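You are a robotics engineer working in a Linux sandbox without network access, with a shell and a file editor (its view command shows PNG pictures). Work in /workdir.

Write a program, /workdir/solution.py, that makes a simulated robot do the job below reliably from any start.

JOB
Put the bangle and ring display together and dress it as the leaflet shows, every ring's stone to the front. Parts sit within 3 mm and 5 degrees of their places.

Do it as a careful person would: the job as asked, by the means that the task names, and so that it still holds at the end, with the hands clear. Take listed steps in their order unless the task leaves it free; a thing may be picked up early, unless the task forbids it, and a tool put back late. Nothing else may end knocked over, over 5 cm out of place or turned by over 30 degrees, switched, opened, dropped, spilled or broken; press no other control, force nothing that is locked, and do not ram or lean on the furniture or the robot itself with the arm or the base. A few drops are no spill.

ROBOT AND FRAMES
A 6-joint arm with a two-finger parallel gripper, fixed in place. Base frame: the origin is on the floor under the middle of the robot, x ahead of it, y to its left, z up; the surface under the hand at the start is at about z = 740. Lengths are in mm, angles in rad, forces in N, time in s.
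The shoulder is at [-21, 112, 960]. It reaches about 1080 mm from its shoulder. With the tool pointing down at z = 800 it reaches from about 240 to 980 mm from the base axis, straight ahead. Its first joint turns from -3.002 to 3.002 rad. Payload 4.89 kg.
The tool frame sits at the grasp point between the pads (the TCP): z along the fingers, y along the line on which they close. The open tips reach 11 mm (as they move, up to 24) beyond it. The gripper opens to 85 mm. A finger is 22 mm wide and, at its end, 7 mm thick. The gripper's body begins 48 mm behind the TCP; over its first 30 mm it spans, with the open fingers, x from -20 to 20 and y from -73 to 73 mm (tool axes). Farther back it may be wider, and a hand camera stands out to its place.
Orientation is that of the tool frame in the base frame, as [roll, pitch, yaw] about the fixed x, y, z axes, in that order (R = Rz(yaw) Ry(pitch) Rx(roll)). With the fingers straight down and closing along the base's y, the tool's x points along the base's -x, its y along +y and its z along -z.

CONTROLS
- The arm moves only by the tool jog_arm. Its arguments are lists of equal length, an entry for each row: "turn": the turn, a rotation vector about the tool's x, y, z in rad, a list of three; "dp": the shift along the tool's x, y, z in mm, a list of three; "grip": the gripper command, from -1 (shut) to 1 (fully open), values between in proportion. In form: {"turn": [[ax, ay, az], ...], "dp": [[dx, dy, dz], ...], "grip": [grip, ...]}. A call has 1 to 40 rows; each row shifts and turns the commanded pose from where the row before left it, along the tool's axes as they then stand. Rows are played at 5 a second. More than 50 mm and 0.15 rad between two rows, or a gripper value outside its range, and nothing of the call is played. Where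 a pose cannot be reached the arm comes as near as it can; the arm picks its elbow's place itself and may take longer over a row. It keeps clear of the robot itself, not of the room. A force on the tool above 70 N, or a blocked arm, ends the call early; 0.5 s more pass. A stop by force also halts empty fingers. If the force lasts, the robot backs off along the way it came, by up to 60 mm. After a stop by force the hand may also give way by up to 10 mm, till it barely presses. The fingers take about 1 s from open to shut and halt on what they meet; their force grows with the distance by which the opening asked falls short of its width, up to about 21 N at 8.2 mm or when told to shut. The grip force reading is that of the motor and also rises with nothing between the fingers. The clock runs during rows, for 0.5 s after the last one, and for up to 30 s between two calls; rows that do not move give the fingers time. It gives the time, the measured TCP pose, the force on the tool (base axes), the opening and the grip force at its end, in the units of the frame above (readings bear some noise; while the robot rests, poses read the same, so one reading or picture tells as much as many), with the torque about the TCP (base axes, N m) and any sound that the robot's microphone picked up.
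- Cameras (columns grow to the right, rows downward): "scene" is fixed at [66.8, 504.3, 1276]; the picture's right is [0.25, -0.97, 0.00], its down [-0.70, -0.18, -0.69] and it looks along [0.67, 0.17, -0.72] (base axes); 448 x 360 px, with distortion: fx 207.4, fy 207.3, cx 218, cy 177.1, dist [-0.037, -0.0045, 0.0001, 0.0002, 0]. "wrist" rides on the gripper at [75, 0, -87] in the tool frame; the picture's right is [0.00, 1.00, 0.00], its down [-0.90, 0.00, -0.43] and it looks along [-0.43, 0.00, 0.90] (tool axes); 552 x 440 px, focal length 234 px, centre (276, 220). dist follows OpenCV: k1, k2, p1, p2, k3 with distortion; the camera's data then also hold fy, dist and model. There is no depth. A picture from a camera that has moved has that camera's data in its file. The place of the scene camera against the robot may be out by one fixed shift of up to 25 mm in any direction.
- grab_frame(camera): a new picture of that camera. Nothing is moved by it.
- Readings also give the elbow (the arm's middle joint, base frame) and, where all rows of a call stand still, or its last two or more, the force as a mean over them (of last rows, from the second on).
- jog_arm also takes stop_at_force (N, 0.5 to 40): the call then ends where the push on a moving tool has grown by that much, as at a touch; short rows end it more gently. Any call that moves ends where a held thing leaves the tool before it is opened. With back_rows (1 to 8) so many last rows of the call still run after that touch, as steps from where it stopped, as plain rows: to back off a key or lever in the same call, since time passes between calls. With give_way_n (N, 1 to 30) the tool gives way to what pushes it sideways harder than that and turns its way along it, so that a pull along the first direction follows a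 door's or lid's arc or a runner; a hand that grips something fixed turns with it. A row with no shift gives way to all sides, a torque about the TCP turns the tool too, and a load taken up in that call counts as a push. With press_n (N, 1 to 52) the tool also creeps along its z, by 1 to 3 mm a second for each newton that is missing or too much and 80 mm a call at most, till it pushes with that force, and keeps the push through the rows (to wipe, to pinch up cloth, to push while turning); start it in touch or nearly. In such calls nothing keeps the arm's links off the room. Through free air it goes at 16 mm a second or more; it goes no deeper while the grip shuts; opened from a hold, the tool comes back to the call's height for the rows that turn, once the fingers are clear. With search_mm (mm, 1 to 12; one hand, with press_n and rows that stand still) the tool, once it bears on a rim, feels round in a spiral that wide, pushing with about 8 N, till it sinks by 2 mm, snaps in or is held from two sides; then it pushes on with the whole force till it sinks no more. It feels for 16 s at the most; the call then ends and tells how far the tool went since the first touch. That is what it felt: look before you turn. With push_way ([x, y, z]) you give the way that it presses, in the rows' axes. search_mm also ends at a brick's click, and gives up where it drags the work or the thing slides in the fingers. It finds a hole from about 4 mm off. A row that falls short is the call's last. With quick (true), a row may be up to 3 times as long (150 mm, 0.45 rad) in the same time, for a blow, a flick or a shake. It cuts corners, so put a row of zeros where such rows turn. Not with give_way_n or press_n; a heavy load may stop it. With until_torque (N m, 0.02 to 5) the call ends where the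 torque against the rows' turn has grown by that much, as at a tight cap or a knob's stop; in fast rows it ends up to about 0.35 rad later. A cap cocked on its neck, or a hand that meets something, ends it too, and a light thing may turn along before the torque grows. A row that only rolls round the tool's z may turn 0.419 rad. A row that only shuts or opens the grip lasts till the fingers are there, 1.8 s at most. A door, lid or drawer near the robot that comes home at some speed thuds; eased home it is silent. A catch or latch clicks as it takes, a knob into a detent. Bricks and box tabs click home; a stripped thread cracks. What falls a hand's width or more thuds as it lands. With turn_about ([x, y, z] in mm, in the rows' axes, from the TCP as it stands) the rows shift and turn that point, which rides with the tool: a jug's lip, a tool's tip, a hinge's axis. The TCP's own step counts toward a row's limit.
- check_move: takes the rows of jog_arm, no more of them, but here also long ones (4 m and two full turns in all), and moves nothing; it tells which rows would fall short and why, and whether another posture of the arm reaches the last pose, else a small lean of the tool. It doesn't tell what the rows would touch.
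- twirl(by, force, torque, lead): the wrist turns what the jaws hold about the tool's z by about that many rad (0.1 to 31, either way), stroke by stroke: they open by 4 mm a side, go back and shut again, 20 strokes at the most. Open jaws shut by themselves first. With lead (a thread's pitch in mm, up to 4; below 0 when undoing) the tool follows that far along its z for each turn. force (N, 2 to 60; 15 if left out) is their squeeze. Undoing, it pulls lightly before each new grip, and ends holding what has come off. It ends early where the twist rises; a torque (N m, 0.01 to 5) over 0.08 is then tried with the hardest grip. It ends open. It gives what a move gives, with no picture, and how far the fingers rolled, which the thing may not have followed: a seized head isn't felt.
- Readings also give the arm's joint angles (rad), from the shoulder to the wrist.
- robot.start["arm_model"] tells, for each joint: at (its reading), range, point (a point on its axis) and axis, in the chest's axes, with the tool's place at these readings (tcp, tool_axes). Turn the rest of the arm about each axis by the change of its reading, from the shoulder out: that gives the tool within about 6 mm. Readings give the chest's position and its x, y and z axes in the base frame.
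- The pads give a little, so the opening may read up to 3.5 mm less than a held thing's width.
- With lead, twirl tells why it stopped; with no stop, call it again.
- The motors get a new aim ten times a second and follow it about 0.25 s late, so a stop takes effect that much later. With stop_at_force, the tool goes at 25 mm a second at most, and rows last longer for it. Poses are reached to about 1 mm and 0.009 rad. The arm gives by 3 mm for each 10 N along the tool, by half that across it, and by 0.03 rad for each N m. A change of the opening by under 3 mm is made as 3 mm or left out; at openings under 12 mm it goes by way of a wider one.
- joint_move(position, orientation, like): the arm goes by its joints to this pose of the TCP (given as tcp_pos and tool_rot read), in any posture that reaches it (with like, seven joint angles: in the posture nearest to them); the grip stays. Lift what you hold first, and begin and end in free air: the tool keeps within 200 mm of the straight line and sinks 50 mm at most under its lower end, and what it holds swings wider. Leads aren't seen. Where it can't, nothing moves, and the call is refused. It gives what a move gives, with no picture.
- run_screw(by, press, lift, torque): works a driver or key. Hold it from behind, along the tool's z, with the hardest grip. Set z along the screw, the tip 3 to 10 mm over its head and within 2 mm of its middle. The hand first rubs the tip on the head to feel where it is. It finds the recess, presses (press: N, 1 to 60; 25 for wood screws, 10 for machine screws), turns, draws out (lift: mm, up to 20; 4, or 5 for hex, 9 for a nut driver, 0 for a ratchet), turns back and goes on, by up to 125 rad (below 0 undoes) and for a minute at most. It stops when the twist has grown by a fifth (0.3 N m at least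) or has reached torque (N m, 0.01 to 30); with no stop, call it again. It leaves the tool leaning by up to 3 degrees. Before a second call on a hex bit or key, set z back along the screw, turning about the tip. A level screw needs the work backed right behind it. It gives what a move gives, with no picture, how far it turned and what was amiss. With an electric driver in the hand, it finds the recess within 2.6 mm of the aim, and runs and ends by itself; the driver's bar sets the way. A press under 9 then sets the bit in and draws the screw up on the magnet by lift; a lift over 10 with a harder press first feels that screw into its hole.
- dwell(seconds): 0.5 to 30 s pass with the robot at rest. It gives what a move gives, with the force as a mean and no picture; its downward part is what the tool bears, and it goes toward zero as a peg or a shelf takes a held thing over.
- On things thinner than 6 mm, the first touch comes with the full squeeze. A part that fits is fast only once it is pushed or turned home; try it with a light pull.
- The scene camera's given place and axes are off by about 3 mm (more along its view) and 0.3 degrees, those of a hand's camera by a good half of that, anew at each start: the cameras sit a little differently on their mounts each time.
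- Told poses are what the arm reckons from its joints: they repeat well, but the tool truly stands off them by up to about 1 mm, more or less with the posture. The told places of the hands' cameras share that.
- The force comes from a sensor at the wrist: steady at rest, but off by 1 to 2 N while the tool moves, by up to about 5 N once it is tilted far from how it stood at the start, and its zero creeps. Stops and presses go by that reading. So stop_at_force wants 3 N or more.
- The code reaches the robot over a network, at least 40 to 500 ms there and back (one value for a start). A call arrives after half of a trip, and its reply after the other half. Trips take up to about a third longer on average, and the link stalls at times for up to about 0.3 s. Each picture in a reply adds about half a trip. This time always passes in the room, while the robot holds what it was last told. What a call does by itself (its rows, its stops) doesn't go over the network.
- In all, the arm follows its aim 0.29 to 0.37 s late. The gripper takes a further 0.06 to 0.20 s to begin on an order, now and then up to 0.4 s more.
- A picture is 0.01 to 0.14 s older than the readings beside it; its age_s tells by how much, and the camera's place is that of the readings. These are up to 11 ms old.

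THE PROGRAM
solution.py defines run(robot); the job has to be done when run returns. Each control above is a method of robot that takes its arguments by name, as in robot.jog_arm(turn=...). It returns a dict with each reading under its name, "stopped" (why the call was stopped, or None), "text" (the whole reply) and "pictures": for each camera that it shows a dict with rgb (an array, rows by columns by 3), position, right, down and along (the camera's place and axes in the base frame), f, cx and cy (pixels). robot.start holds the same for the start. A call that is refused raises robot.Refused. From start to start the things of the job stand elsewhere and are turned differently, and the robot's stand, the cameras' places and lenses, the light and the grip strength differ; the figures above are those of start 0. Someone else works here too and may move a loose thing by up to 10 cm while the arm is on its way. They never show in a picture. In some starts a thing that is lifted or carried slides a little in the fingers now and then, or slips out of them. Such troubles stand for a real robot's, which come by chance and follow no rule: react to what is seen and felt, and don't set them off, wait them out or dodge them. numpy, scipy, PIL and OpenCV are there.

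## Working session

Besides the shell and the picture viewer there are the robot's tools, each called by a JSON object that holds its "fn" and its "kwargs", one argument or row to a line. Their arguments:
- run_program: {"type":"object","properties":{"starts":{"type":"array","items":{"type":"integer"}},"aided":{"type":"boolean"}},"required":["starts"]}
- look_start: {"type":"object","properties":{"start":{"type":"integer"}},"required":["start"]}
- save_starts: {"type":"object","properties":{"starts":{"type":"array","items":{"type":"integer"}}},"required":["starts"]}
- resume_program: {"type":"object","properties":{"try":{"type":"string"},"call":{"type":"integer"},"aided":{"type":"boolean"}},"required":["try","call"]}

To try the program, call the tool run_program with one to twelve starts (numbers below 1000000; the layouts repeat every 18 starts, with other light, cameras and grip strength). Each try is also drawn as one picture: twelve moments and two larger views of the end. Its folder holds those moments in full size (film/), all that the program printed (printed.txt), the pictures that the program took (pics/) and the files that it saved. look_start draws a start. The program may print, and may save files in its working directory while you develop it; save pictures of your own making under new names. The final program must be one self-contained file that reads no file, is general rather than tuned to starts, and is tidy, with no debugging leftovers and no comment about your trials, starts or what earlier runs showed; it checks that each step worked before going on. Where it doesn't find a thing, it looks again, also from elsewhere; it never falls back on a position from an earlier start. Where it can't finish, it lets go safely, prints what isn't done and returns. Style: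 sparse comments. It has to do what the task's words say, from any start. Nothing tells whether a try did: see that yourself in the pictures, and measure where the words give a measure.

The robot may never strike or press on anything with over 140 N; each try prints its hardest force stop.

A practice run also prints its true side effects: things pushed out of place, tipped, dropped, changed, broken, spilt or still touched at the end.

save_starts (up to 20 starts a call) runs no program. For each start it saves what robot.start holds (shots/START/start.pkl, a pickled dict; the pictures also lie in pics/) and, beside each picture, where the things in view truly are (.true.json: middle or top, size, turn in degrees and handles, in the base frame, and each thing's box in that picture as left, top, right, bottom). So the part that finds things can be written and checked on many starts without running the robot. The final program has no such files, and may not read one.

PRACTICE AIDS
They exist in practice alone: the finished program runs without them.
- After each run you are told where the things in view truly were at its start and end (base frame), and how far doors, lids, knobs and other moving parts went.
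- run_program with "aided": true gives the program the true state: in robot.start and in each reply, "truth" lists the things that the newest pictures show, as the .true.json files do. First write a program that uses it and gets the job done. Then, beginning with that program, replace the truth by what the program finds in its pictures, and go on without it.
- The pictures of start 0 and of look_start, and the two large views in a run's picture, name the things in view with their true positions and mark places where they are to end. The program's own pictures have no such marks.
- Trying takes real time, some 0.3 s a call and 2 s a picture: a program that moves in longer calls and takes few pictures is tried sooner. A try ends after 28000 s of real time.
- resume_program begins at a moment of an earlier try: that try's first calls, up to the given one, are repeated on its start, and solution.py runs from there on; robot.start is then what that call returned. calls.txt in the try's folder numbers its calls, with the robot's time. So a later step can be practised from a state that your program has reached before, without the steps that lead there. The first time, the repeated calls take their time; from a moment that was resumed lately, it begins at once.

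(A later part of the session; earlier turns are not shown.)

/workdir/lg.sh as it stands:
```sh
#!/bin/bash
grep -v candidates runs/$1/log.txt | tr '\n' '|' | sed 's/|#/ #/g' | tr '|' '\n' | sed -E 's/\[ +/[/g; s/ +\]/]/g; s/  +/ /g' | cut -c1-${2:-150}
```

```bash
cd /workdir; for s in 38 45 46 47 49 50; do ./lg.sh 038_start$s 400 | grep FINAL | cut -c1-420; done; ./lg.sh 038_start45 150 | awk '/^pick medium cone/{f=1} f' | grep -v -E "^ hold|^  at|^  shut|^ released" | cut -c1-150 | head -90
```

```text
FINAL board [-0.17 0.36] pop(-0.3 0.4 0.0 y0 t0) bab(-0.3 0.4 0.0 y0 t0) gib(1.0 0.6 0.5 y0 t90) reb(0.5 -0.2 0.5 y0 t90) grb(0.6 1.0 0.5 y0 t90) blb(0.9 -0.6 -0.5 y0 t90) shc(-0.4 1.3 0.0 t0) mec(-0.2 0.9 0.0 t0) tac(0.0 0.4 0.0 t0) mec(-0.4 -0.9 0.0 t0) shc(-0.3 0.0 0.0 t0) orr(-0.7 1.7 0.0 y1 t1) blr(0.3 0.5 -0.4 y0 t4) pur(-0.3 0.7 0.2 y1 t2) grr(-0.1 0.2 -0.4 y-1 t1)
FINAL board [-0.3 -0.11] pop(-0.3 -0.5 0.0 y0 t0) bab(-0.3 -0.5 0.0 y0 t0) gib(0.6 -0.2 0.5 y0 t90) reb(0.2 -0.7 0.5 y0 t90) grb(-1.0 0.4 -0.5 y0 t90) blb(-0.4 -0.6 0.5 y0 t90) shc(-0.3 0.9 0.0 t0) mec(55.6 -0.8 0.0 t0) tac(-56.4 0.7 0.0 t0) mec(-0.6 0.4 0.0 t0) shc(0.1 -0.4 0.0 t0) orr(-0.1 0.6 0.0 y-3 t5) blr(-0.2 0.4 5.6 y0 t2) grr(150.9 -37.1 -66.4 y2 t0) pir(124.0 -121.7 -60.0 y36 t0)
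FINAL board [-0.1 0.55] pop(0.3 -0.4 0.0 y0 t0) bab(0.3 -0.4 0.0 y0 t0) gib(0.5 0.7 -0.5 y0 t90) reb(0.4 -0.1 0.5 y0 t90) grb(0.2 0.5 -0.5 y0 t90) blb(2.0 -0.1 -0.5 y0 t90) shc(-0.9 0.8 0.0 t0) mec(-0.0 0.5 0.0 t0) tac(-0.0 -0.3 0.0 t0) mec(-0.5 -0.2 0.0 t0) shc(-0.2 0.3 0.0 t0) orr(-0.9 1.1 0.0 y-1 t2) blr(-0.0 0.8 -0.4 y-1 t2) pur(0.0 0.0 -0.8 y-1 t4) grr(-0.5 0.1 -0.4 y-2 t1) pir(-0.2 0.6 0.0 y
FINAL board [-0.14 1.25] pop(0.9 0.3 0.0 y0 t0) bab(0.9 0.3 0.0 y0 t0) gib(0.2 0.1 -0.5 y0 t90) reb(0.8 -0.1 0.5 y0 t90) grb(1.3 0.3 0.5 y0 t90) blb(-0.4 -0.2 0.5 y0 t90) shc(-0.0 1.0 0.0 t0) mec(0.1 1.1 0.0 t0) tac(0.2 1.1 0.0 t0) mec(-0.5 0.6 0.0 t0) shc(0.2 -0.1 0.0 t0) orr(-0.2 2.1 0.0 y0 t1) blr(-0.2 2.2 -0.4 y-2 t1) pur(-0.2 0.8 0.2 y0 t1) grr(-0.1 0.9 -0.4 y0 t1)
FINAL board [0.53 0.03] pop(-0.4 0.2 0.0 y0 t0) bab(-0.4 0.2 0.0 y0 t0) gib(-0.2 -0.7 0.5 y0 t90) reb(0.8 -0.3 -0.5 y0 t90) grb(-0.4 -1.3 0.5 y0 t90) blb(0.3 -0.3 -0.5 y0 t90) shc(0.6 -1.2 0.0 t0) mec(-0.2 -0.3 0.0 t0) tac(-0.3 -0.1 0.0 t0) mec(0.4 0.7 0.0 t0) shc(0.3 0.9 0.0 t0) orr(-0.2 -0.8 0.0 y1 t0) blr(0.4 0.1 -0.4 y1 t1) pur(-0.4 -0.4 -0.8 y0 t0) grr(0.2 0.4 -0.4 y0 t0)
FINAL board [0.95 1.59] pop(0.0 0.1 0.0 y0 t0) bab(0.9 0.5 0.0 y0 t0) gib(0.4 0.6 -0.5 y0 t90) reb(0.2 0.9 0.5 y0 t90) grb(-1.3 1.1 0.5 y0 t90) blb(-0.3 0.5 0.5 y0 t90) shc(0.2 1.2 0.0 t0) mec(0.1 0.7 0.0 t0) tac(-0.0 0.1 0.0 t0) mec(-0.1 -0.4 0.0 t0) shc(0.7 -0.5 0.0 t0) orr(-0.3 1.6 0.0 y-1 t2) blr(0.5 1.5 -0.4 y0 t1) pur(-0.5 0.5 0.2 y-2 t1) grr(-0.6 -0.1 -0.4 y-1 t3)
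pick medium cone 23.5 tilt 28 28 #319
 sight medium cone 0.82 [0.61 0.95 0.] [0. 0. 0.] #321
 sight medium cone 0.81 [-0.11 -0.14 0.] [0. 0. 0.]
 at [-0.05 -0.62 -0.1] [-1.4 -0.1 -0.6]
 shut 30.0 28.8 [-1.4 -0.3 -0.4] #326
 HELD medium cone [-308.16 -72.62 -137.67] [-308.19 -72.67 -137.48] 0 #328
 HELD medium cone [259.22 95.69 207.19] [259.03 96.34 203.1] 0
 align 0.96 [0. 1.88 -0.51] [-0.03]
 push 6 [-0.21 -0.48 17.07] [-0.4 -0.3 -0.4]
 search stopped in row 2: it sank and bears again, or is held from two sides; the commanded pose is now the measured one [-0.71 1.22 4.67] [-0.8 1. 1.
 push 15 [0.2 0.2 4.77] [-0.5 0. 1.] #335
 HELD medium cone [271.74 94.61 180.91] [271.49 95.19 176.78] 0 #337
 HELD medium cone [274.98 95.3 177.5] [274.72 95.89 173.36] 0
 align 0.96 [-0.01 0.68 -0.43] [0.06]
 push 6 [-0.94 1.42 14.11] [-0.4 2.9 -3.4]
 search stopped in row 2: it sank and bears again, or is held from two sides; the commanded pose is now the measured one [-1.04 1.22 4.91] [-0.3 -0.5 
 push 15 [0.2 0. 4.81] [0.2 0.2 1.5] #344
 HELD medium cone [273.57 95.37 178.44] [273.2 95.81 174.21] 0
TROUBLE medium cone the medium cone does not go in #347
 HELD medium cone [273.61 95.37 178.35] [273.24 95.81 174.12] 0 #349
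 HELD medium cone [81.92 234.11 73.59] [81.54 234.55 69.36] 0 #354
FIND medium cone [70.08 641.45 746.] #356 #358 #360
 sight medium cone 0.67 [0.67 -1.48 0.] [0. 0. -0.]
 patches [(0.49, ([70., 639., 740.]))] #362 #364 #367
 examine medium cone 0.79 0.42 [71.28 640.41 741.88] [-0.01 -0.06 1.] []
pick medium cone 23.0 tilt 29 28 #370
 sight medium cone 0.8 [0.66 -0.39 0.] [-0.01 0.12 0.01] #372
 sight medium cone 0.85 [0.07 0.18 0.] [-0.07 0.44 0.03]
 at [-0.55 -0.03 0.15] [-0.2 0.5 -0.1]
 shut 30.5 28.9 [-0.3 0.3 0.1] #377
 HELD medium cone [145.94 -177.05 121.22] [146.51 -176.88 121.16] 0 #380
 HELD medium cone [259.08 95.9 200.93] [259.64 96.07 200.88] 0
 align 0.95 [0.21 -0.07 -0.45] [0.19]
 push 6 [-0.68 0.22 14.] [-0.6 0. -0.5]
 search stopped in row 2: it sank and bears again, or is held from two sides; the commanded pose is now the measured one [-0.88 0.92 2.6] [0.2 0.3 0.1
 push 15 [-0.1 -0.2 2.7] [-0.9 0.2 0.3] #388
 align 0.89 [-0.31 -0.58 -1.93] [0.12]
 sight medium cone 0.65 [0.48 -1.8 2.37] [-0.61 -2.66 -0.03]
 MISS medium cone [1.65 -0.87 2.37] 1.3 2.7
 TRUE medium cone [-287.52 175.93 -30.] 12.1 0
pick tall cone 23.0 tilt 28 28 #393
 sight tall cone 0.87 [0.15 2.62 0.] [0. 0. -0.] #395
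 sight tall cone 0.81 [0.21 -0.02 0.] [0. 0. -0.]
 at [-1.35 0.5 0.12] [-0.2 0. -1.8]
 shut 30.0 28.9 [-0.2 0.3 -1.8] #400
 HELD tall cone [-131.4 -300.78 -75.07] [-130.02 -300.63 -75.06] 0 #402
 HELD tall cone [31.42 -29.01 44.93] [32.8 -28.86 44.94] 0
 align 0.86 [-0.03 -0.48 -0.83] [0.01]
 push 6 [0.02 -0.27 11.62] [0.1 -0.1 -0.3]
 search stopped in row 2: it sank and bears again, or is held from two sides; the commanded pose is now the measured one [-0.88 -0.77 0.42] [0.6 0.5 0
 push 15 [0. -0.1 0.42] [0.3 0.2 0.4] #410
 align 0.85 [-0.75 -0.35 -1.7] [0.14]
 sight tall cone 0.55 [0.6 -0.71 -2.] [-1.37 -0.64 -0.]
 MISS tall cone [0.93 -0.04 -2.] 1.2 1.5
 TRUE tall cone [-56.28 0.44 0.] -68.9 0
pick medium cone 23.4 tilt 28 28 #415
 sight medium cone 0.91 [1.1 1.93 0.] [0. 0. -0.] #417
 sight medium cone 0.92 [0.01 0.21 0.] [0. 0. -0.]
 at [-0.03 0.27 0.6] [-0.4 -0.5 -1.5]
 shut 31.2 28.8 [-0.2 -0.4 -1.2] #422
 HELD medium cone [-0.11 -0.05 0.27] [-0.07 0.22 -0.06] 0 #425
 HELD medium cone [0.57 0.4 0.84] [0.61 0.67 0.5] 0
 align 0.54 [-0.49 -0.25 -0.71] [-0.] #428 #430
 stand [0.73 0.73 0.14 0.56 0.56 0.09] [-0.52 -0.23] [0.3] #433
 HELD medium cone [0.58 0.73 0.56] [0.62 1.01 0.23] 0
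 align 0.56 [-0.42 -0.13 -0.62] [-0.12]
 push 6 [0.16 -0.27 0.51] [0. 0.9 -0.4]
 push 15 [0. 0. 0.51] [0. 0.6 0.4] #440
 align 0.71 [-0.4 -0.81 -1.37] [0.15]
 sight medium cone 0.88 [-0.27 -0.4 0.63] [0.2 -0.09 0.]
 MISS medium cone [0.11 -0.47 0.63] 0.3 0.2
 TRUE medium cone [-0.42 0.46 0.] 39.0 0
pick short cone 23.0 tilt 28 28 #445
 sight short cone 0.86 [0.89 1.46 0.] [0. 0. 0.] #447
 sight short cone 0.89 [0.33 0.14 0.] [0. 0. 0.]
 at [0.24 -0.49 -0.17] [-0.2 -0.1 -1.4]
 shut 30.7 28.9 [-0.4 0. -1.3] #452
 HELD short cone [0.3 0.76 0.25] [0.19 0.67 0.63] 0 #454
 HELD short cone [-0.24 0.66 0.08] [-0.34 0.57 0.46] 0
 align 0.85 [-0.23 0.05 -0.89] [0.06]
 push 6 [-0.53 -0.13 0.44] [-0.6 0.1 -0.3]
 push 15 [0. 0. 0.44] [-0.3 0.2 0.4] #461
 align 0.64 [-0.39 -0.52 -1.25] [0.24]
 sight short cone 0.86 [-0.34 -0.34 0.45] [-0.18 -0.44 -0.]
 MISS short cone [0.02 -0.48 0.45] 0.3 0.5
 TRUE short cone [0.3 -0.31 0.] -96.0 0
pick orange ring 21.8 tilt 10 10 #467
 sight orange ring 0.85 [-0.55 1.1 0.] [0. 0. -4.14] #469
 sight orange ring 0.83 [0.43 -0.03 0.] [0. 0. 1.3]
 at [0.33 0.41 0.87] [0. 0.4 -0.6]
```

```bash
cd /workdir && ls && wc -l src/*.py && ls tries 2>/dev/null | tail -20; cat lg.sh
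```

```text
__pycache__
bar_e.npy
base.py
brief.py
build.sh
devlib.py
drops.py
e1.py
e10.py
e11.py
e12.py
e13.py
e14.py
e15.py
e16.py
e2.py
e3.py
e4.py
e5.py
e6.py
e7.py
e8.py
e9.py
ed.py
final.py
h_aided.py
h_corr.py
h_drop.py
h_full.py
h_log.py
h_rings.py
h_s2.py
h_survey.py
held.py
leaf.pkl
lg.sh
mkresume.py
mont.py
pics
rect.py
runs
shots
solution.py
src
src_old1
src_old2
src_old3
src_old4
src_old5
src_old6
src_old7
src_old8
start0
t_acc.py
t_al.py
t_al2.py
t_bang.py
t_bar.py
t_board.py
t_cal.py
t_cal2.py
t_cal3.py
t_cal4.py
t_col.py
t_cone.py
t_dim.py
t_edge.py
t_find.py
t_find2.py
t_fit.py
t_hand.py
t_hold.py
t_kin.py
t_leaf.py
t_map.py
t_mort.py
t_plan.py
t_ring.py
t_ring2.py
t_roll.py
t_round.py
t_round2.py
t_rs.py
t_search.py
t_shove.py
t_show.py
t_slips.py
t_stray.py
t_surv.py
t_tilt.py
t_tmp.py
t_v1.py
t_wall.py
util.py
v
walls.pkl
x_seat.py
   220 src/a_geom.py
   128 src/b_parts.py
   309 src/c_arm.py
   323 src/d_vision.py
   193 src/e_find.py
   254 src/f_plan.py
   431 src/g_eyes.py
   356 src/h_hands.py
   261 src/i_job.py
    10 src/j_run.py
  2485 total
#!/bin/bash
grep -v candidates runs/$1/log.txt | tr '\n' '|' | sed 's/|#/ #/g' | tr '|' '\n' | sed -E 's/\[ +/[/g; s/ +\]/]/g; s/  +/ /g' | cut -c1-${2:-150}
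```

```bash
cd /workdir && cat src/b_parts.py src/d_vision.py
```

```text
# ---------------------------------------------------------------- the kit
# Board axes: x along the row of pins, y towards the socket, so the front is -y.

BOARD_TOP, PIN_HEIGHT, PIN_Y, SOCKET_Y = 30.0, 13.0, -48.0, 50.0
PIN_X = (-112.0, -56.0, 0.0, 56.0, 112.0)
POST_BODY, TENON, BLOCK, BAR_HALF, BAR_RADIUS = 120.0, 22.0, 46.0, 128.0, 22.0
BANGLE_RADIUS, BANGLE_BORE, BANGLE_WIDTH = 37.0, 32.5, 15.0
CONE_RADIUS, CONE_FOOT, CONE_LOW, CONE_HIGH = 15.4, 16.5, 13.0, 3.0
RING_RADIUS, RING_BORE, RING_HEIGHT = 11.5, 9.0, 9.0
CONE_HEIGHTS = {'short': 52.0, 'medium': 68.0, 'tall': 84.0}

# What the leaflet shows, in its order: places along the bar, and the pins from the left.
BANGLE_STEPS = ({'gilt': -54.0, 'red': 54.0}, {'green': -97.0, 'blue': 97.0})
CONE_ROW = ('short', 'medium', 'tall', 'medium', 'short')
RING_STEPS = (('orange', 'blue'), ('purple',), ('green', 'pink'))
RING_ROW = sum(RING_STEPS, ())


@lru_cache(None)
def shape(kind, variant=None):
    if kind == 'board':
        pins = [Round(2.5, 2.5, PIN_HEIGHT, shift(x, PIN_Y, BOARD_TOP + PIN_HEIGHT / 2)) for x in PIN_X]
        return [Box((300, 170, BOARD_TOP), shift(z=BOARD_TOP / 2), 'wood', 1.5)] + pins
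    if kind == 'post':
        tenons = [Box((16, 16, TENON), shift(z=s * (POST_BODY + TENON) / 2), 'beech', 1.0) for s in (-1, 1)]
        return [Box((28, 28, POST_BODY), None, 'wood', 1.5)] + tenons
    if kind == 'bar':
        arm = BAR_HALF - BLOCK / 2
        arms = [Round(BAR_RADIUS, BAR_RADIUS, arm, spin(Y, turn) @ shift(z=BAR_HALF - arm / 2), 'cream', rounding=7.0)
                for turn in (-90, 90)]
        return [Box((BLOCK,) * 3, None, 'wood', 2.5)] + arms
    if kind == 'bangle':
        return [Round(35.6, 35.6, BANGLE_WIDTH, None, variant + ' glossy', BANGLE_BORE, 1.7)]
    if kind == 'cone':
        h = CONE_HEIGHTS[variant] - 1
        return [Round(CONE_RADIUS, CONE_RADIUS, CONE_FOOT, shift(z=CONE_FOOT / 2), 'wood'),
                Round(CONE_LOW, CONE_HIGH, h - CONE_FOOT, shift(z=(h + CONE_FOOT) / 2), 'cream')]
    if kind == 'ring':
        facets = [Box((13.5, 3, 0.1), shift(0, -12.5, z), 'silver shiny') for z in (-4.3, 4.3)]
        return [Round(11.1, 11.1, RING_HEIGHT, None, variant + ' shiny', RING_BORE, 0.7),
                Box((13.5, 3, 8.6), shift(y=-12.5)), Dome((5.7, 5, 3.8), shift(y=-14), variant + ' glossy')] + facets
    if kind == 'leaflet':
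        return [Box((423, 2, 303), spin(X, -29.6) @ shift(0, 1, 151.5), 'paper'),
                Box((423, 165, 2), shift(0, 82.5, 1))]
    raise ValueError(kind)


class Part:
    def __init__(self, kind, variant=None, T=None, pin=None):
        self.kind, self.variant, self.T, self.pin = kind, variant, T, pin
        self.shape = shape(kind, variant)
        self.mounted = False
        self.last = None

    def __str__(self):
        return f'{self.variant} {self.kind}' if self.variant else self.kind

    def solids(self, T=None):
        return placed(self.shape, self.T if T is None else T)

    @property
    def skin(self):
        return part_skin(self.kind, self.variant)


@lru_cache(None)
def part_skin(kind, variant):
    return skin(shape(kind, variant), 5 if kind in ('ring', 'cone') else 8)


@lru_cache(None)
def symmetries(kind):
    """The turns that leave a part looking the same."""
    yaws = {'post': 90, 'bar': 180, 'bangle': 15, 'cone': 15}.get(kind, 360)
    flips = (0, 180) if kind in ('post', 'bangle', 'ring') else (0,)
    return [spin(Y, flip) @ spin(Z, yaw) for flip in flips for yaw in range(0, 360, yaws)]


def lookalikes(kind):
    """The turns that leave a part's outline the same, wherever the bar's mortise then faces."""
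    return [S @ spin(X, roll) for S in symmetries(kind) for roll in range(0, 360, 90 if kind == 'bar' else 360)]


def most_like(T, place, kind):
    """Of the poses that a part of this kind can have at a place, the one turned most like T."""
    return max((place @ S for S in symmetries(kind)), key=lambda P: np.sum(P[:3, :3] * T[:3, :3]))


def home(part):
    """Where a part belongs, in the board's frame."""
    bar = shift(0, SOCKET_Y, BOARD_TOP + POST_BODY + BLOCK / 2)
    if part.kind == 'post':
        return shift(0, SOCKET_Y, BOARD_TOP + POST_BODY / 2)
    if part.kind == 'bar':
        return bar
    if part.kind == 'bangle':
        return on_bar({**BANGLE_STEPS[0], **BANGLE_STEPS[1]}[part.variant])
    if part.kind == 'cone':
        return shift(PIN_X[part.pin], PIN_Y, BOARD_TOP)
    return on_cone(part.pin)


def on_cone(pin):
    """A ring seated on the cone of this pin, in the board's frame."""
    rise = (CONE_HEIGHTS[CONE_ROW[pin]] - CONE_FOOT) * (CONE_LOW - RING_BORE) / (CONE_LOW - CONE_HIGH)
    return shift(PIN_X[pin], PIN_Y, BOARD_TOP + CONE_FOOT + rise + RING_HEIGHT / 2 - 1.2)


def on_bar(x):
    """A bangle hanging from the bar, in the board's frame."""
    return shift(x, SOCKET_Y, BOARD_TOP + POST_BODY + BLOCK / 2 + BAR_RADIUS - BANGLE_BORE) @ spin(Y, 90)


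def on_edge(part):
    return part.kind == 'ring' and abs(part.T[2, 2]) < 0.7


def upset(part):
    """Whether this is a cone on its side, a ring on its edge or the bar with its mortise not down."""
    return on_edge(part) or part.kind in ('cone', 'bar') and part.T[2, 2] < 0.7


def near(part, T, tolerance):
    """Whether the part stands at T, to within tolerance at every point."""
    P = np.array([(0, 0, 0), (0, 0, 37.0)]) if part.kind in ('bangle', 'cone') else part.skin
    return np.linalg.norm(apply(part.T, P) - apply(T, P), axis=1).max() < tolerance


# ---------------------------------------------------------------- pictures

# Hue and its half range in the plane of (log R/G, log B/G), and the strengths where a colour begins and is sure.
COLOURS = {'wood': (-33, 22, 0.08, 0.17), 'beech': (-75, 32, 0.12, 0.22), 'gilt': (-72, 20, 0.2, 0.42),
           'red': (-8, 16, 0.35, 0.65), 'green': (-152, 35, 0.06, 0.3), 'blue': (120, 30, 0.08, 0.35),
           'orange': (-41, 20, 0.15, 0.55), 'purple': (66, 27, 0.07, 0.3), 'pink': (14, 27, 0.07, 0.22),
           'cream': (-62, 30, 0.04, 0.085)}


def ramp(v, low, high):
    return np.clip((v - low) / (high - low), 0, 1)


def sample(image, uv):
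    rows = uv.reshape(-1, 1, 2).astype(np.float32)
    parts = [cv2.remap(image, rows[i:i + 30000], None, cv2.INTER_LINEAR, borderMode=cv2.BORDER_CONSTANT)
             for i in range(0, len(rows), 30000)]
    return np.concatenate(parts).reshape(uv.shape[:-1] + image.shape[2:])


def camera_pose(picture):
    axes = Rotation.from_matrix(np.array([picture[k] for k in ('right', 'down', 'along')]).T)
    return pose(picture['position'], axes.as_matrix())


def table_grey(pictures):
    """The commonest near-neutral colour, which is the table's."""
    rgb = np.vstack([cv2.blur(p['rgb'], (5, 5))[::4, ::4].reshape(-1, 3) for p in pictures]) + 4.0
    rgb = rgb[(rgb[:, 1] > 0.6 * np.percentile(rgb[:, 1], 60)) & (rgb.max(1) < 250)]
    tint = np.log(rgb[:, [0, 2]] / rgb[:, [1]])
    centre = np.zeros(2)
    for radius in (0.2, 0.12, 0.08, 0.05, 0.04):
        near = np.linalg.norm(tint - centre, axis=1) < radius
        if near.any():
            centre, grey = np.median(tint[near], axis=0), np.median(rgb[near, 1])
    return grey * np.exp([centre[0], 0, centre[1]])


class View:
    """One picture with its camera; the hand is masked out of the wrist camera's."""

    def __init__(self, picture, grey, tool=None, width=None):
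        self.f, self.centre = picture['f'], np.array([picture['cx'], picture['cy']])
        self.K = np.array([[self.f, 0, self.centre[0]], [0, self.f, self.centre[1]], [0, 0, 1]])
        self.picture, rgb = picture, picture['rgb']
        if picture.get('dist') is not None:
            lens = self.K.copy()
            lens[1, 1] = picture.get('fy', self.f)
            rgb = cv2.undistort(rgb, lens, np.array(picture['dist'], float), None, self.K)
        self.rgb = rgb.astype(np.float32)
        self.told = self.camera = camera_pose(picture)
        self.tool, self.width = tool, width
        level = np.log((cv2.GaussianBlur(self.rgb, (0, 0), 0.6) + 4) / grey.astype(np.float32))
        a, b = level[..., 0] - level[..., 1], level[..., 2] - level[..., 1]
        self.light, self.strength, self.hue = level.mean(2), np.hypot(a, b), np.degrees(np.arctan2(b, a))
        self.maps = {}
        self.open = np.zeros(rgb.shape[:2], np.float32)
        self.open[2:-2, 2:-2] = 1
        if tool is not None:
            self.open *= 1 - self.cover(placed(hand(int(round(width)))[:-2], tool), 3)

    def pixels(self, Q):
        return Q[..., :2] / np.maximum(Q[..., 2:], 1.0) * self.f + self.centre

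    def project(self, P):
        Q = apply(inv(self.camera), P)
        return np.where(Q[..., 2:] > 20, self.pixels(Q), -99.0)

    def on_level(self, uv, z):
        uv = np.asarray(uv, float)
        rays = np.concatenate([(uv - self.centre) / self.f, np.ones(uv.shape[:-1] + (1,))], -1) @ self.camera[:3, :3].T
        return self.camera[:3, 3] + rays * (z - self.camera[2, 3]) / np.minimum(rays[..., 2:], -1e-3)

    def nearness(self):
        """A weight for each pixel that falls off with the distance of the table it shows."""
        rows, columns = self.open.shape
        table = self.on_level(np.stack(np.meshgrid(np.linspace(0, columns, 24), np.linspace(0, rows, 24)), -1), TABLE)
        far = np.linalg.norm(table - self.camera[:3, 3], axis=2)
        return cv2.resize(((300 / np.maximum(far, 200)) ** 2 * (far < 1800)).astype(np.float32), (columns, rows))

    def cover(self, solids, grow=0):
        mask = np.zeros(self.rgb.shape[:2], np.uint8)
        for s, T in solids:
            Q = apply(inv(self.camera) @ T, s.corners)
            if Q[:, 2].min() < 10:
                Q = apply(inv(self.camera) @ T, s.skin(s.reach / 8))
                Q = Q[Q[:, 2] > 10]
            if len(Q) > 2:
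                cv2.fillConvexPoly(mask, cv2.convexHull(np.round(self.pixels(Q)).astype(np.int32)), 1)
        return cv2.dilate(mask, np.ones((2 * grow + 1,) * 2, np.uint8))

    def masking(self, solids):
        view = copy.copy(self)
        view.open = self.open * (1 - self.cover(solids, 3))
        return view

    def colour(self, name):
        """How surely each pixel shows the named material."""
        if name not in self.maps:
            light, strength = self.light, self.strength
            if name == 'black':
                sure = ramp(-light, 0.35, 0.7)
            elif name == 'paper':
                sure = ramp(light, 0.15, 0.33) * ramp(-strength, -0.3, -0.18)
            elif name.startswith('silver'):
                sure = ramp(light, 0.1, 0.35) * ramp(-strength, -0.2, -0.1)
            elif name == 'bare':
                sure = ramp(-np.abs(light + 0.15), -0.6, -0.45) * ramp(-strength, -0.16, -0.1)
            elif name == 'print':
                busy = cv2.GaussianBlur(np.abs(light - cv2.GaussianBlur(light, (0, 0), 1.5)).clip(0, 0.1), (0, 0), 5)
                sure = ramp(busy, 0.012, 0.03) * ramp(cv2.GaussianBlur(self.colour('paper'), (0, 0), 4), 0.1, 0.4)
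            else:
                plain = name.split()[0]
                hue, spread, low, high = COLOURS[plain]
                off = np.abs((self.hue - hue + 180) % 360 - 180)
                sure = ramp(-off, -spread, -0.6 * spread) * ramp(strength, low, high)
                if name != plain:
                    pale = ramp(-off, -1.3 * spread, -0.8 * spread) * ramp(strength, 0.06, 0.2)
                    beside = cv2.dilate(ramp(sure, 0.3, 0.7), np.ones((5, 5)))
                    sure = np.maximum(sure, beside * np.maximum(pale * ramp(light, -0.3, 0.0), ramp(light, 0.35, 0.6)))
                elif name == 'wood':
                    sure *= ramp(-light, -0.4, -0.2) * ramp(-strength, -0.9, -0.65)
                elif name == 'beech':
                    sure *= ramp(light, -0.45, -0.15)
                elif name == 'cream':
                    shaded = ramp(-off, -19, -13) * ramp(strength, 0.08, 0.12) * ramp(light, -1.4, -1.0)
                    glaring = np.maximum(ramp(light, 0.35, 0.5), ramp(self.rgb.min(2), 225, 245))
                    sure = np.max([sure * ramp(light, -0.55, -0.3), shaded, glaring], axis=0) * ramp(-strength, -0.28, -0.22)
            self.maps[name] = sure.astype(np.float32)
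        return self.maps[name]


# ---------------------------------------------------------------- fitting shapes to pictures

def rim(view, points, C, spacing=2.5):
    """Points in the picture along the outline of a convex cloud, with their outward normals."""
    Q = apply(C, points)
    ahead, behind = Q[Q[:, 2] > 15][:, None], Q[Q[:, 2] <= 15][None]
    cuts = ahead + (behind - ahead) * (ahead[..., 2:] - 15) / (ahead[..., 2:] - behind[..., 2:])
    Q = np.vstack([ahead[:, 0], cuts.reshape(-1, 3)])
    if len(Q) < 3:
        return np.zeros((0, 3)), np.zeros((0, 2))
    uv = view.pixels(Q)
    a = cv2.convexHull(uv.astype(np.float32), returnPoints=False)[:, 0]
    b = np.roll(a, -1)
    edge = uv[b] - uv[a]
    length = np.linalg.norm(edge, axis=1) + 1e-9
    ends = np.cumsum(length)
    at = np.linspace(0, ends[-1], max(int(ends[-1] / spacing), 12), endpoint=False) + 1e-6
    i = np.searchsorted(ends, at).clip(0, len(ends) - 1)
    t = (1 - (ends[i] - at) / length[i])[:, None]
    inside = np.flatnonzero(np.all(np.abs(uv[a[i]] + t * edge[i] - view.centre) < view.centre - 4, axis=1))
    inside = inside[::len(inside) // 260 + 1]
    i, t = i[inside], t[inside]
    first, second = Q[a[i]], Q[b[i]]
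    t = t * first[:, 2:] / (t * first[:, 2:] + (1 - t) * second[:, 2:])
    normal = edge[i][:, ::-1] * (1, -1) / length[i, None]
    normal *= np.sign(np.sum(normal * (uv[a[i]] - uv.mean(0)), axis=1))[:, None]
    return apply(inv(C), first + t * (second - first)), normal


def mouth(view, tube, C):
    """The edges round a bore: a ring's bore is lined with metal, a bangle's shows what lies behind it."""
    hoops = sorted((apply(tube.at, circle(tube.bore, z)) for z in (-tube.h, tube.h)),
                   key=lambda hoop: np.linalg.norm(apply(C, hoop.mean(0))))
    for own, other in (hoops,) if tube.bore == RING_BORE else (hoops, hoops[::-1]):
        P, N = rim(view, own, C)
        fence = view.pixels(apply(C, other)).astype(np.float32)
        keep = np.array([tube.bore == RING_BORE or cv2.pointPolygonTest(fence, tuple(uv), False) >= 0
                         for uv in view.pixels(apply(C, P))], bool)
        yield P[keep], -N[keep]


def outline(view, solids, C, others=()):
    """Visible outline points of a shape whose pose in the camera's frame is C, solid by solid."""
    found = []
    for s in solids:
        if s.colour is None:
            continue
        P, N = rim(view, apply(s.at, s.corners), C)
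        if len(P) == 0:
            continue
        if getattr(s, 'bore', 0):
            for H, M in mouth(view, s, C):
                P, N = np.vstack([P, H]), np.vstack([N, M])
        uv = view.pixels(apply(C, P))
        keep = sample(view.open, uv) > 0.99
        P, N = P[keep], N[keep]
        if len(P):
            W = apply(view.camera @ C, P)
            towards = view.camera[:3, 3] - W
            towards /= np.linalg.norm(towards, axis=1)[:, None]
            steps = np.cumsum(np.linspace(1.0, 12.0, 36))
            rays = (W[:, None] + towards[:, None] * steps[:, None]).reshape(-1, 3)
            near = placed([o for o in solids if o is not s], view.camera @ C) + list(others)
            clear = distance(near, rays, 1.0).reshape(len(P), -1).min(1) > -0.25
            if s.colour in ('wood', 'cream'):
                alike = view.cover([(o, T) for o, T in near if o.colour == s.colour])
                clear &= sample(alike, uv[keep] + 2.5 * N) == 0
            if clear.any():
                found.append((s, P[clear], N[clear]))
    return found


def edges(view, colour, uv, normal, radius):
    """How far along each normal the material ends, and how clearly."""
    t = np.arange(-radius - 3, radius + 3.01, 0.5)
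    at = uv[:, None] + normal[:, None] * t[:, None]
    along = normal[:, None, ::-1] * (0.7, -0.7)
    one, other = sample(view.rgb, at + along), sample(view.rgb, at - along)
    rgb = (one + other) / 2
    sure = sample(view.colour(colour), at)
    n = len(t) - 12
    inner = sum(sure[:, k:k + n] for k in (1, 2, 3, 4)) / 4
    outer = sum(sure[:, k:k + n] for k in (8, 9, 10, 11)) / 4
    step = np.linalg.norm(rgb[:, 2:] - rgb[:, :-2], axis=2)
    middle = step[:, 5:5 + n]
    peak = (middle >= step[:, 4:4 + n]) & (middle >= step[:, 6:6 + n])
    clarity = np.maximum(inner - outer, 0) + 0.1 * inner
    if colour.endswith('shiny'):
        # Glints hide the colour, so any crisp edge that runs the right way counts.
        clarity = np.maximum(clarity, 0.6 * ramp(middle - np.linalg.norm(one - other, axis=2)[:, 6:-6], 2, 10))
    merit = peak * clarity * np.sqrt(middle) * np.exp(-0.5 * (t[6:-6] / (radius + 0.5)) ** 2)
    row, best = np.arange(len(uv)), merit.argmax(1)
    left, top, right = (step[row, best + k] for k in (4, 5, 6))
    fine = np.clip(0.25 * (right - left) / np.maximum(2 * top - left - right, 1e-6), -0.25, 0.25)
    return t[6 + best] + fine, np.minimum(1.6 * clarity[row, best], 1) * ramp(top, 2, 10) * (merit[row, best] > 0)


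def solve(sightings, spread, radii, others=()):
    """Finds the parameters x that lay the outlines of sightings(x) on their edges.

    sightings(x) lists (view, solids, pose in the camera's frame); spread is the prior on x.
    """
    spread = np.array(spread, float)
    free = np.flatnonzero(spread)
    x = np.zeros(len(spread))
    for radius in radii:
        marks = []
        for i, (view, solids, C) in enumerate(sightings(x)):
            for s, P, N in outline(view, solids, C, others):
                uv = view.pixels(apply(C, P))
                offset, weight = edges(view, s.colour, uv, N, radius)
                marks.append((i, P, N, np.sum(uv * N, axis=1) + offset, weight))
        if not marks:
            break
        weight = np.concatenate([m[4] for m in marks])

        def misses(x):
            seen = sightings(x)
            return np.concatenate([np.sum(seen[i][0].pixels(apply(seen[i][2], P)) * N, axis=1) - goal
                                   for i, P, N, goal, _ in marks])

        r = misses(x)
        J = np.stack([(misses(x + 0.01 * np.eye(len(x))[k]) - r) / 0.01 for k in free], 1)
        dx = np.zeros(len(free))
        for scale in (radius, radius / 2, radius / 4, radius / 4):
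            w = weight / (1 + ((r + J @ dx) / max(scale, 0.6)) ** 2) ** 2
            prior = 1 / spread[free] ** 2
            dx = -np.linalg.solve(J.T @ (J * w[:, None]) + np.diag(prior), J.T @ (w * r) + prior * x[free])
        x[free] += dx
    return x


def nudge(x):
    """The pose for three shifts in mm and three turns in degrees."""
    return pose(x[:3], cv2.Rodrigues(np.radians(x[3:6]))[0])


ON_TABLE = (30, 30, 0, 0, 0, 25)


def refine(solids, T, views, spread=ON_TABLE, frame=None, radii=(6, 4, 3, 2, 2), others=()):
    """The pose near T that fits the views best.

    It moves along and about the axes of frame, as freely as spread says: six sizes, or rows of likely nudges.
    """
    frame = pose(T[:3, 3]) if frame is None else frame
    rest = inv(frame) @ T
    eyes = [inv(v.camera) @ frame for v in views]
    ways = np.array(spread if np.ndim(spread) == 2 else np.diag(spread), float)
    sizes = np.linalg.norm(ways, axis=1)
    ways /= np.maximum(sizes, 1e-9)[:, None]

    def sightings(x):
        there = nudge(x @ ways) @ rest
        return [(v, solids, eye @ there) for v, eye in zip(views, eyes)]

    return frame @ nudge(solve(sightings, sizes, radii, others) @ ways) @ rest


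def ballots(solids, T, views, others, slack):
    """For each visible solid: its material, how well each outline point lies on an edge, and what ways it pins down."""
    for view in views:
        C = inv(view.camera) @ T
        for s, P, N in outline(view, solids, C, others):
            uv = view.pixels(apply(C, P))
            offset, weight = edges(view, s.colour, uv, N, 2)
            normals = np.c_[N, np.sum(N * (view.centre - uv), axis=1) / view.f] @ C[:3, :3]
            yield s.colour, weight * ramp(-np.abs(offset), -slack - 0.6, -slack + 0.4), normals


def support(solids, T, views, others=(), slack=1.2):
    """The share of the visible outline that lies on a fitting edge, and the number of points judged."""
    votes = {}
    for colour, vote, _ in ballots(solids, T, views, others, slack):
        votes.setdefault(colour, []).append(vote)
    if not votes:
        return 0.0, 0
    votes = [np.concatenate(v) for v in votes.values()]
    mean = np.average([np.log(v.mean() + 0.04) for v in votes], weights=[len(v) ** 0.5 for v in votes])
    return float(np.exp(mean) - 0.04), sum(map(len, votes))


def anchored(solids, T, views, others=(), slack=1.5):
    """The share of fitting outline along the shape's x or along its y, whichever is less."""
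    fitting, judged = np.zeros(2), np.full(2, 4.0)
    for _, vote, normals in ballots(solids, T, views, others, slack):
        fitting += vote @ normals[:, :2] ** 2
        judged += (normals[:, :2] ** 2).sum(0)
    return (fitting / judged).min()
```

```bash
cd /workdir && cat src/e_find.py
```

```text
# ---------------------------------------------------------------- finding things

def resting(kind, variant, fallen=False):
    """How a part lies on a level top, as it should or fallen over, and the range of yaws to try; None if it cannot fall."""
    if not fallen:
        return {'board': (np.eye(4), 180), 'post': (shift(z=14) @ spin(X, 90), 180), 'bar': (shift(z=23), 180),
                'bangle': (shift(z=7.5), 0), 'cone': (np.eye(4), 0), 'ring': (shift(z=4.5), 360)}[kind]
    if kind == 'cone':
        droop = np.degrees(np.arctan2(CONE_RADIUS - CONE_HIGH, CONE_HEIGHTS[variant] - CONE_FOOT))
        return spin(X, 90 + droop) @ shift(0, CONE_RADIUS, -CONE_FOOT), 360
    return {'bangle': (shift(z=BANGLE_RADIUS) @ spin(X, 90), 180),
            'ring': (shift(z=RING_RADIUS) @ spin(X, 90) @ spin(Z, 50), 360)}.get(kind)


class Chart:
    """Colour evidence from several views, on grids over the level top round centre; the x of each bound points off it."""

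    def __init__(self, views, centre, half, cell, hidden=(), bounds=()):
        self.views, self.centre, self.cell = views, centre, cell
        steps = np.arange(-half, half + 1, cell)
        self.xy = np.stack(np.meshgrid(centre[0] + steps, centre[1] + steps), -1)
        self.weights = [v.nearness() * v.open * (1 - v.cover(hidden, 2)) for v in views]
        self.layers, self.outside = {}, np.zeros(self.xy.shape[:2], bool)
        for B in bounds:
            self.outside |= (self.xy - B[:2, 3]) @ B[:2, 0] > 0

    def layer(self, colour, z):
        if (colour, z) not in self.layers:
            plane = np.array([[self.cell, 0, self.xy[0, 0, 0]], [0, self.cell, self.xy[0, 0, 1]], [0, 0, z], [0, 0, 1]])
            total = np.zeros(self.xy.shape)
            for view, weight in zip(self.views, self.weights):
                sure = view.colour(colour) * (1 - view.colour('wood') if self.centre[2] > TABLE + 15 else 1)
                total += cv2.warpPerspective(cv2.merge([sure * weight, weight]), view.K @ inv(view.camera)[:3] @ plane,
                                             self.xy.shape[:2], flags=cv2.INTER_LINEAR | cv2.WARP_INVERSE_MAP)
            self.layers[colour, z] = total[..., 0] / (total[..., 1] + 0.05)
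        return self.layers[colour, z]

    def bare(self, solids):
        """The distance of each cell from all but bare table and these solids."""
        cells = np.concatenate([self.xy, np.full(self.xy.shape[:2] + (1,), TABLE + 10)], 2)
        under = distance(solids, cells.reshape(-1, 3)).reshape(cells.shape[:2]) < 30
        empty = (((self.layer('bare', TABLE) > 0.6) | under) & ~self.outside).astype(np.uint8)
        return cv2.distanceTransform(empty, cv2.DIST_L2, 3) * self.cell

    def cells(self, points):
        return (points[:, :2] - self.xy[0, 0]) / self.cell

    def spots(self, solids, rest, yaws, count):
        """Likely poses of a shape that lies like rest, best first, each with its score."""
        points = apply(rest, skin(solids, 6))
        radius = np.linalg.norm(points[:, :2], axis=1).max()
        steps = np.arange(-int((radius + 16) / self.cell), int((radius + 16) / self.cell) + 1) * self.cell
        grid = np.stack(np.meshgrid(steps, steps), -1).reshape(-1, 2)
        colours = {s.colour.split()[0] for s in solids if s.colour} - {'silver'}
        slices = []
        for colour in colours:
            own = placed([s for s in solids if s.colour and s.colour.startswith(colour)], rest)
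            heights = np.concatenate([apply(T, s.corners)[:, 2] for s, T in own])
            shares = (0.75,) if np.ptp(heights) < 33 else (0.2, 0.5, 0.75)
            for share in shares:
                z = round(heights.min() + share * np.ptp(heights))
                d = distance(own, np.c_[grid, np.full(len(grid), z)]).reshape(len(steps), -1)
                inside, halo = ramp(-d, -self.cell * 0.7, 0), (d > 4.5) & (d < 14)
                if inside.any():
                    slices.append((self.layer(colour, z), (inside / inside.sum() - halo / halo.sum()).astype(np.float32),
                                   1 / len(shares) / len(colours)))
        angles = np.linspace(0, yaws, max(1, int(np.radians(yaws) * radius / 7)), endpoint=False)
        middle = (len(steps) // 2,) * 2
        best, turn = np.full(self.xy.shape[:2], -1.0), np.zeros(self.xy.shape[:2])
        for yaw in angles:
            M = cv2.getRotationMatrix2D(middle, -yaw, 1)
            score = sum(w * cv2.filter2D(layer, -1, cv2.warpAffine(kernel, M, kernel.shape), borderType=cv2.BORDER_CONSTANT)
                        for layer, kernel, w in slices)
            turn[score > best] = yaw
            best = np.maximum(best, score)
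        best[self.outside], found = -1, []
        for _ in range(count):
            i = np.unravel_index(best.argmax(), best.shape)
            if best[i] < 0.08:
                break
            found.append((float(best[i]), shift(*self.xy[i]) @ spin(Z, turn[i]) @ rest))
            best[np.linalg.norm(self.xy - self.xy[i], axis=2) < 22] = -1
        return found


def filling(part, views, point, known):
    """Poses near a point, at any slant, in which the part lies over most of its own colours."""
    random, marks, found = np.random.default_rng(0), [], []
    middle = part.skin.mean(0)
    size = np.linalg.norm(part.skin - middle, axis=1).max()
    for colour in sorted({s.colour for s in part.shape if s.colour} - {'silver shiny'}):
        points = skin([s for s in part.shape if s.colour == colour], 4) - middle
        alike = [(s, T) for s, T in known if s.colour and s.colour.split()[0] == colour.split()[0]]
        maps = [v.colour(colour) * v.open * (1 - 0.6 * v.cover(alike, 1)) for v in views]
        marks.append((random.permutation(points)[:32], maps))
    for _ in range(4):
        turns, at = Rotation.from_quat(random.normal(size=(1200, 4))), point + random.normal(0, 8 + size / 3, (1200, 3))
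        for spread in (0.4, 0.3, 0.2, 0.14, 0.1, 0.06, 0.04, 0.0):
            clouds = [at[:, None] + points @ turns.inv().as_matrix() for points, _ in marks]
            score = (np.concatenate(clouds, 1)[..., 2].min(1) - TABLE).clip(None, 0) / 20
            for cloud, (_, maps) in zip(clouds, marks):
                score += np.mean([sample(cv2.GaussianBlur(sure, (0, 0), 0.8 + spread * size / 5), v.project(cloud)).mean(1)
                                  for v, sure in zip(views, maps)], axis=0)
            best = np.repeat(np.argsort(-score)[:40], 30)
            turns = Rotation.from_rotvec(random.normal(0, spread, (1200, 3))) * turns[best]
            at = at[best] + random.normal(0, spread * size / 2, (1200, 3))
        T = pose(at[0], turns[0].as_matrix()) @ pose(-middle)
        axis, period = {'post': (Z, 90), 'bar': (X, 90), 'ring': (Z, 360)}.get(part.kind, (Z, 1))
        found += [T @ spin(axis, roll) for roll in range(0, period, 15)]
    return found


def nearest_views(views, point, count=4):
    """The closest views that have the point in sight."""
    seeing = [v for v in views if sample(v.open, v.project(point[None]))[0] > 0.5]
    return sorted(seeing, key=lambda v: np.linalg.norm(v.camera[:3, 3] - point))[:count]


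def find_leaflet(views):
    """Tries each long side of the printed white patch in each view as the leaflet's lower edge."""
    solids, trials, patches = shape('leaflet'), [], []
    for view in views:
        printed = view.colour('print') * view.open
        white = ((view.colour('paper') * view.open > 0.5) & (cv2.dilate(printed, np.ones((15, 15))) > 0.7)).astype(np.uint8)
        labels = cv2.connectedComponents(cv2.morphologyEx(white, cv2.MORPH_CLOSE, np.ones((3, 3))))[1]
        hulls = [cv2.convexHull(cv2.findNonZero((labels == i).astype(np.uint8)))
                 for i in np.argsort(np.bincount(labels.ravel())[1:])[-4:] + 1]
        hull = max(hulls, key=cv2.contourArea, default=None)
        if hull is None or cv2.contourArea(hull) < 1500:
            continue
        patches.append((view, cv2.fillConvexPoly(np.zeros_like(white), hull, 1)[::3, ::3] * view.open[::3, ::3]))
        corners = view.on_level(cv2.approxPolyDP(hull, 2.5, True)[:, 0], TABLE)
        for a, b in zip(corners, np.roll(corners, -1, 0)):
            if 60 < np.linalg.norm(b - a) < 460:
                along = unit(a - b)
                trials += [flat(*middle[:2], heading(along)) for middle in (a - 211 * along, b + 211 * along)]

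    def overlap(T):
        faces = [(v.cover(placed(solids[:1], T))[::3, ::3] * v.open[::3, ::3], patch) for v, patch in patches]
        return np.mean([(face * patch).sum() / np.maximum(face, patch).sum() for face, patch in faces])

    fits = [refine(solids, T, views, radii=(12, 9, 6, 4, 2)) for T in sorted(trials, key=overlap)[-3:]]
    best = max(fits, key=lambda T: overlap(T) + support(solids, T, views, slack=2.0)[0], default=None)
    return best if best is not None and min(overlap(best), support(solids, best, views, slack=2.0)[0]) > 0.45 else None


def steps_across(views, frame, value):
    """Distances along the frame's x, and the mean step of a picture value across the line on the table at each."""
    reach, along = np.meshgrid(np.arange(80, 950, 5.0), np.arange(-600, 601, 15.0))
    points, total, count = apply(frame, np.stack([reach, along, 0 * reach], -1)), 0, 15
    for view in views:
        uv = view.project(points)
        seen, level = sample(view.open, uv) > 0.99, sample(value(view), uv)
        seen = seen[:, 4:] & seen[:, :-4]
        total, count = total + ((level[:, 4:] - level[:, :-4]).clip(-0.3, 0.3) * seen).sum(0), count + seen.sum(0)
    return reach[0, 2:-2], total / count


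def find_front(views, centre, robot):
    """A frame just inside the table's front edge, its x pointing off the table."""
    front = heading(robot - centre)
    for yaws, value in ((np.arange(-70, 71, 4), lambda v: -v.colour('bare')), (np.arange(-4, 4.1, 0.5), lambda v: v.strength)):
        front = max(front + yaws, key=lambda yaw: steps_across(views, flat(*centre[:2], yaw), value)[1].max())
    reach, step = steps_across(views, flat(*centre[:2], front), lambda v: v.strength)
    log(' front', front, reach[step.argmax()], round(step.max(), 2))
    return flat(*centre[:2], front) @ shift(reach[step.argmax()] - 12 if step.max() > 0.1 else reach[-1])


def find_walls(views, things, centre, front, robot):
    """Frames just before the walls that the table stands against, each x pointing into its wall."""
    views, walls = [view.masking(things) for view in views], []
    corners = np.vstack([robot] + [apply(T, s.corners) for s, T in things])
    for turn in (90, 180, 270):
        frame = flat(*centre[:2], heading(front[:3, 0]) + turn)
        reach, step = steps_across(views, frame, lambda v: v.light)
        step *= reach > apply(inv(frame), corners)[:, 0].max() - 20
        log(' wall', turn, reach[step.argmax()], round(step.max(), 2))
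        if step.max() > 0.11:
            walls.append(frame @ shift(reach[step.argmax()] - 25))
    return walls


def misfit(part, T, views, others):
    """A penalty for taking the cone at T to be of this size, if another size covers its cream better."""
    if part.kind != 'cone':
        return 0.0
    alike = [(s, at) for s, at in others if s.colour == 'cream']
    maps = [(v.colour('cream') - 0.35) * v.open * (1 - v.cover(alike, 2)) for v in views]
    fills = {size: sum((cream * v.cover(placed(shape('cone', size)[1:], T))).sum() for v, cream in zip(views, maps))
             for size in CONE_HEIGHTS}
    return min(3 * (1 - fills[part.variant] / max(*fills.values(), 1)), 0.6)
```

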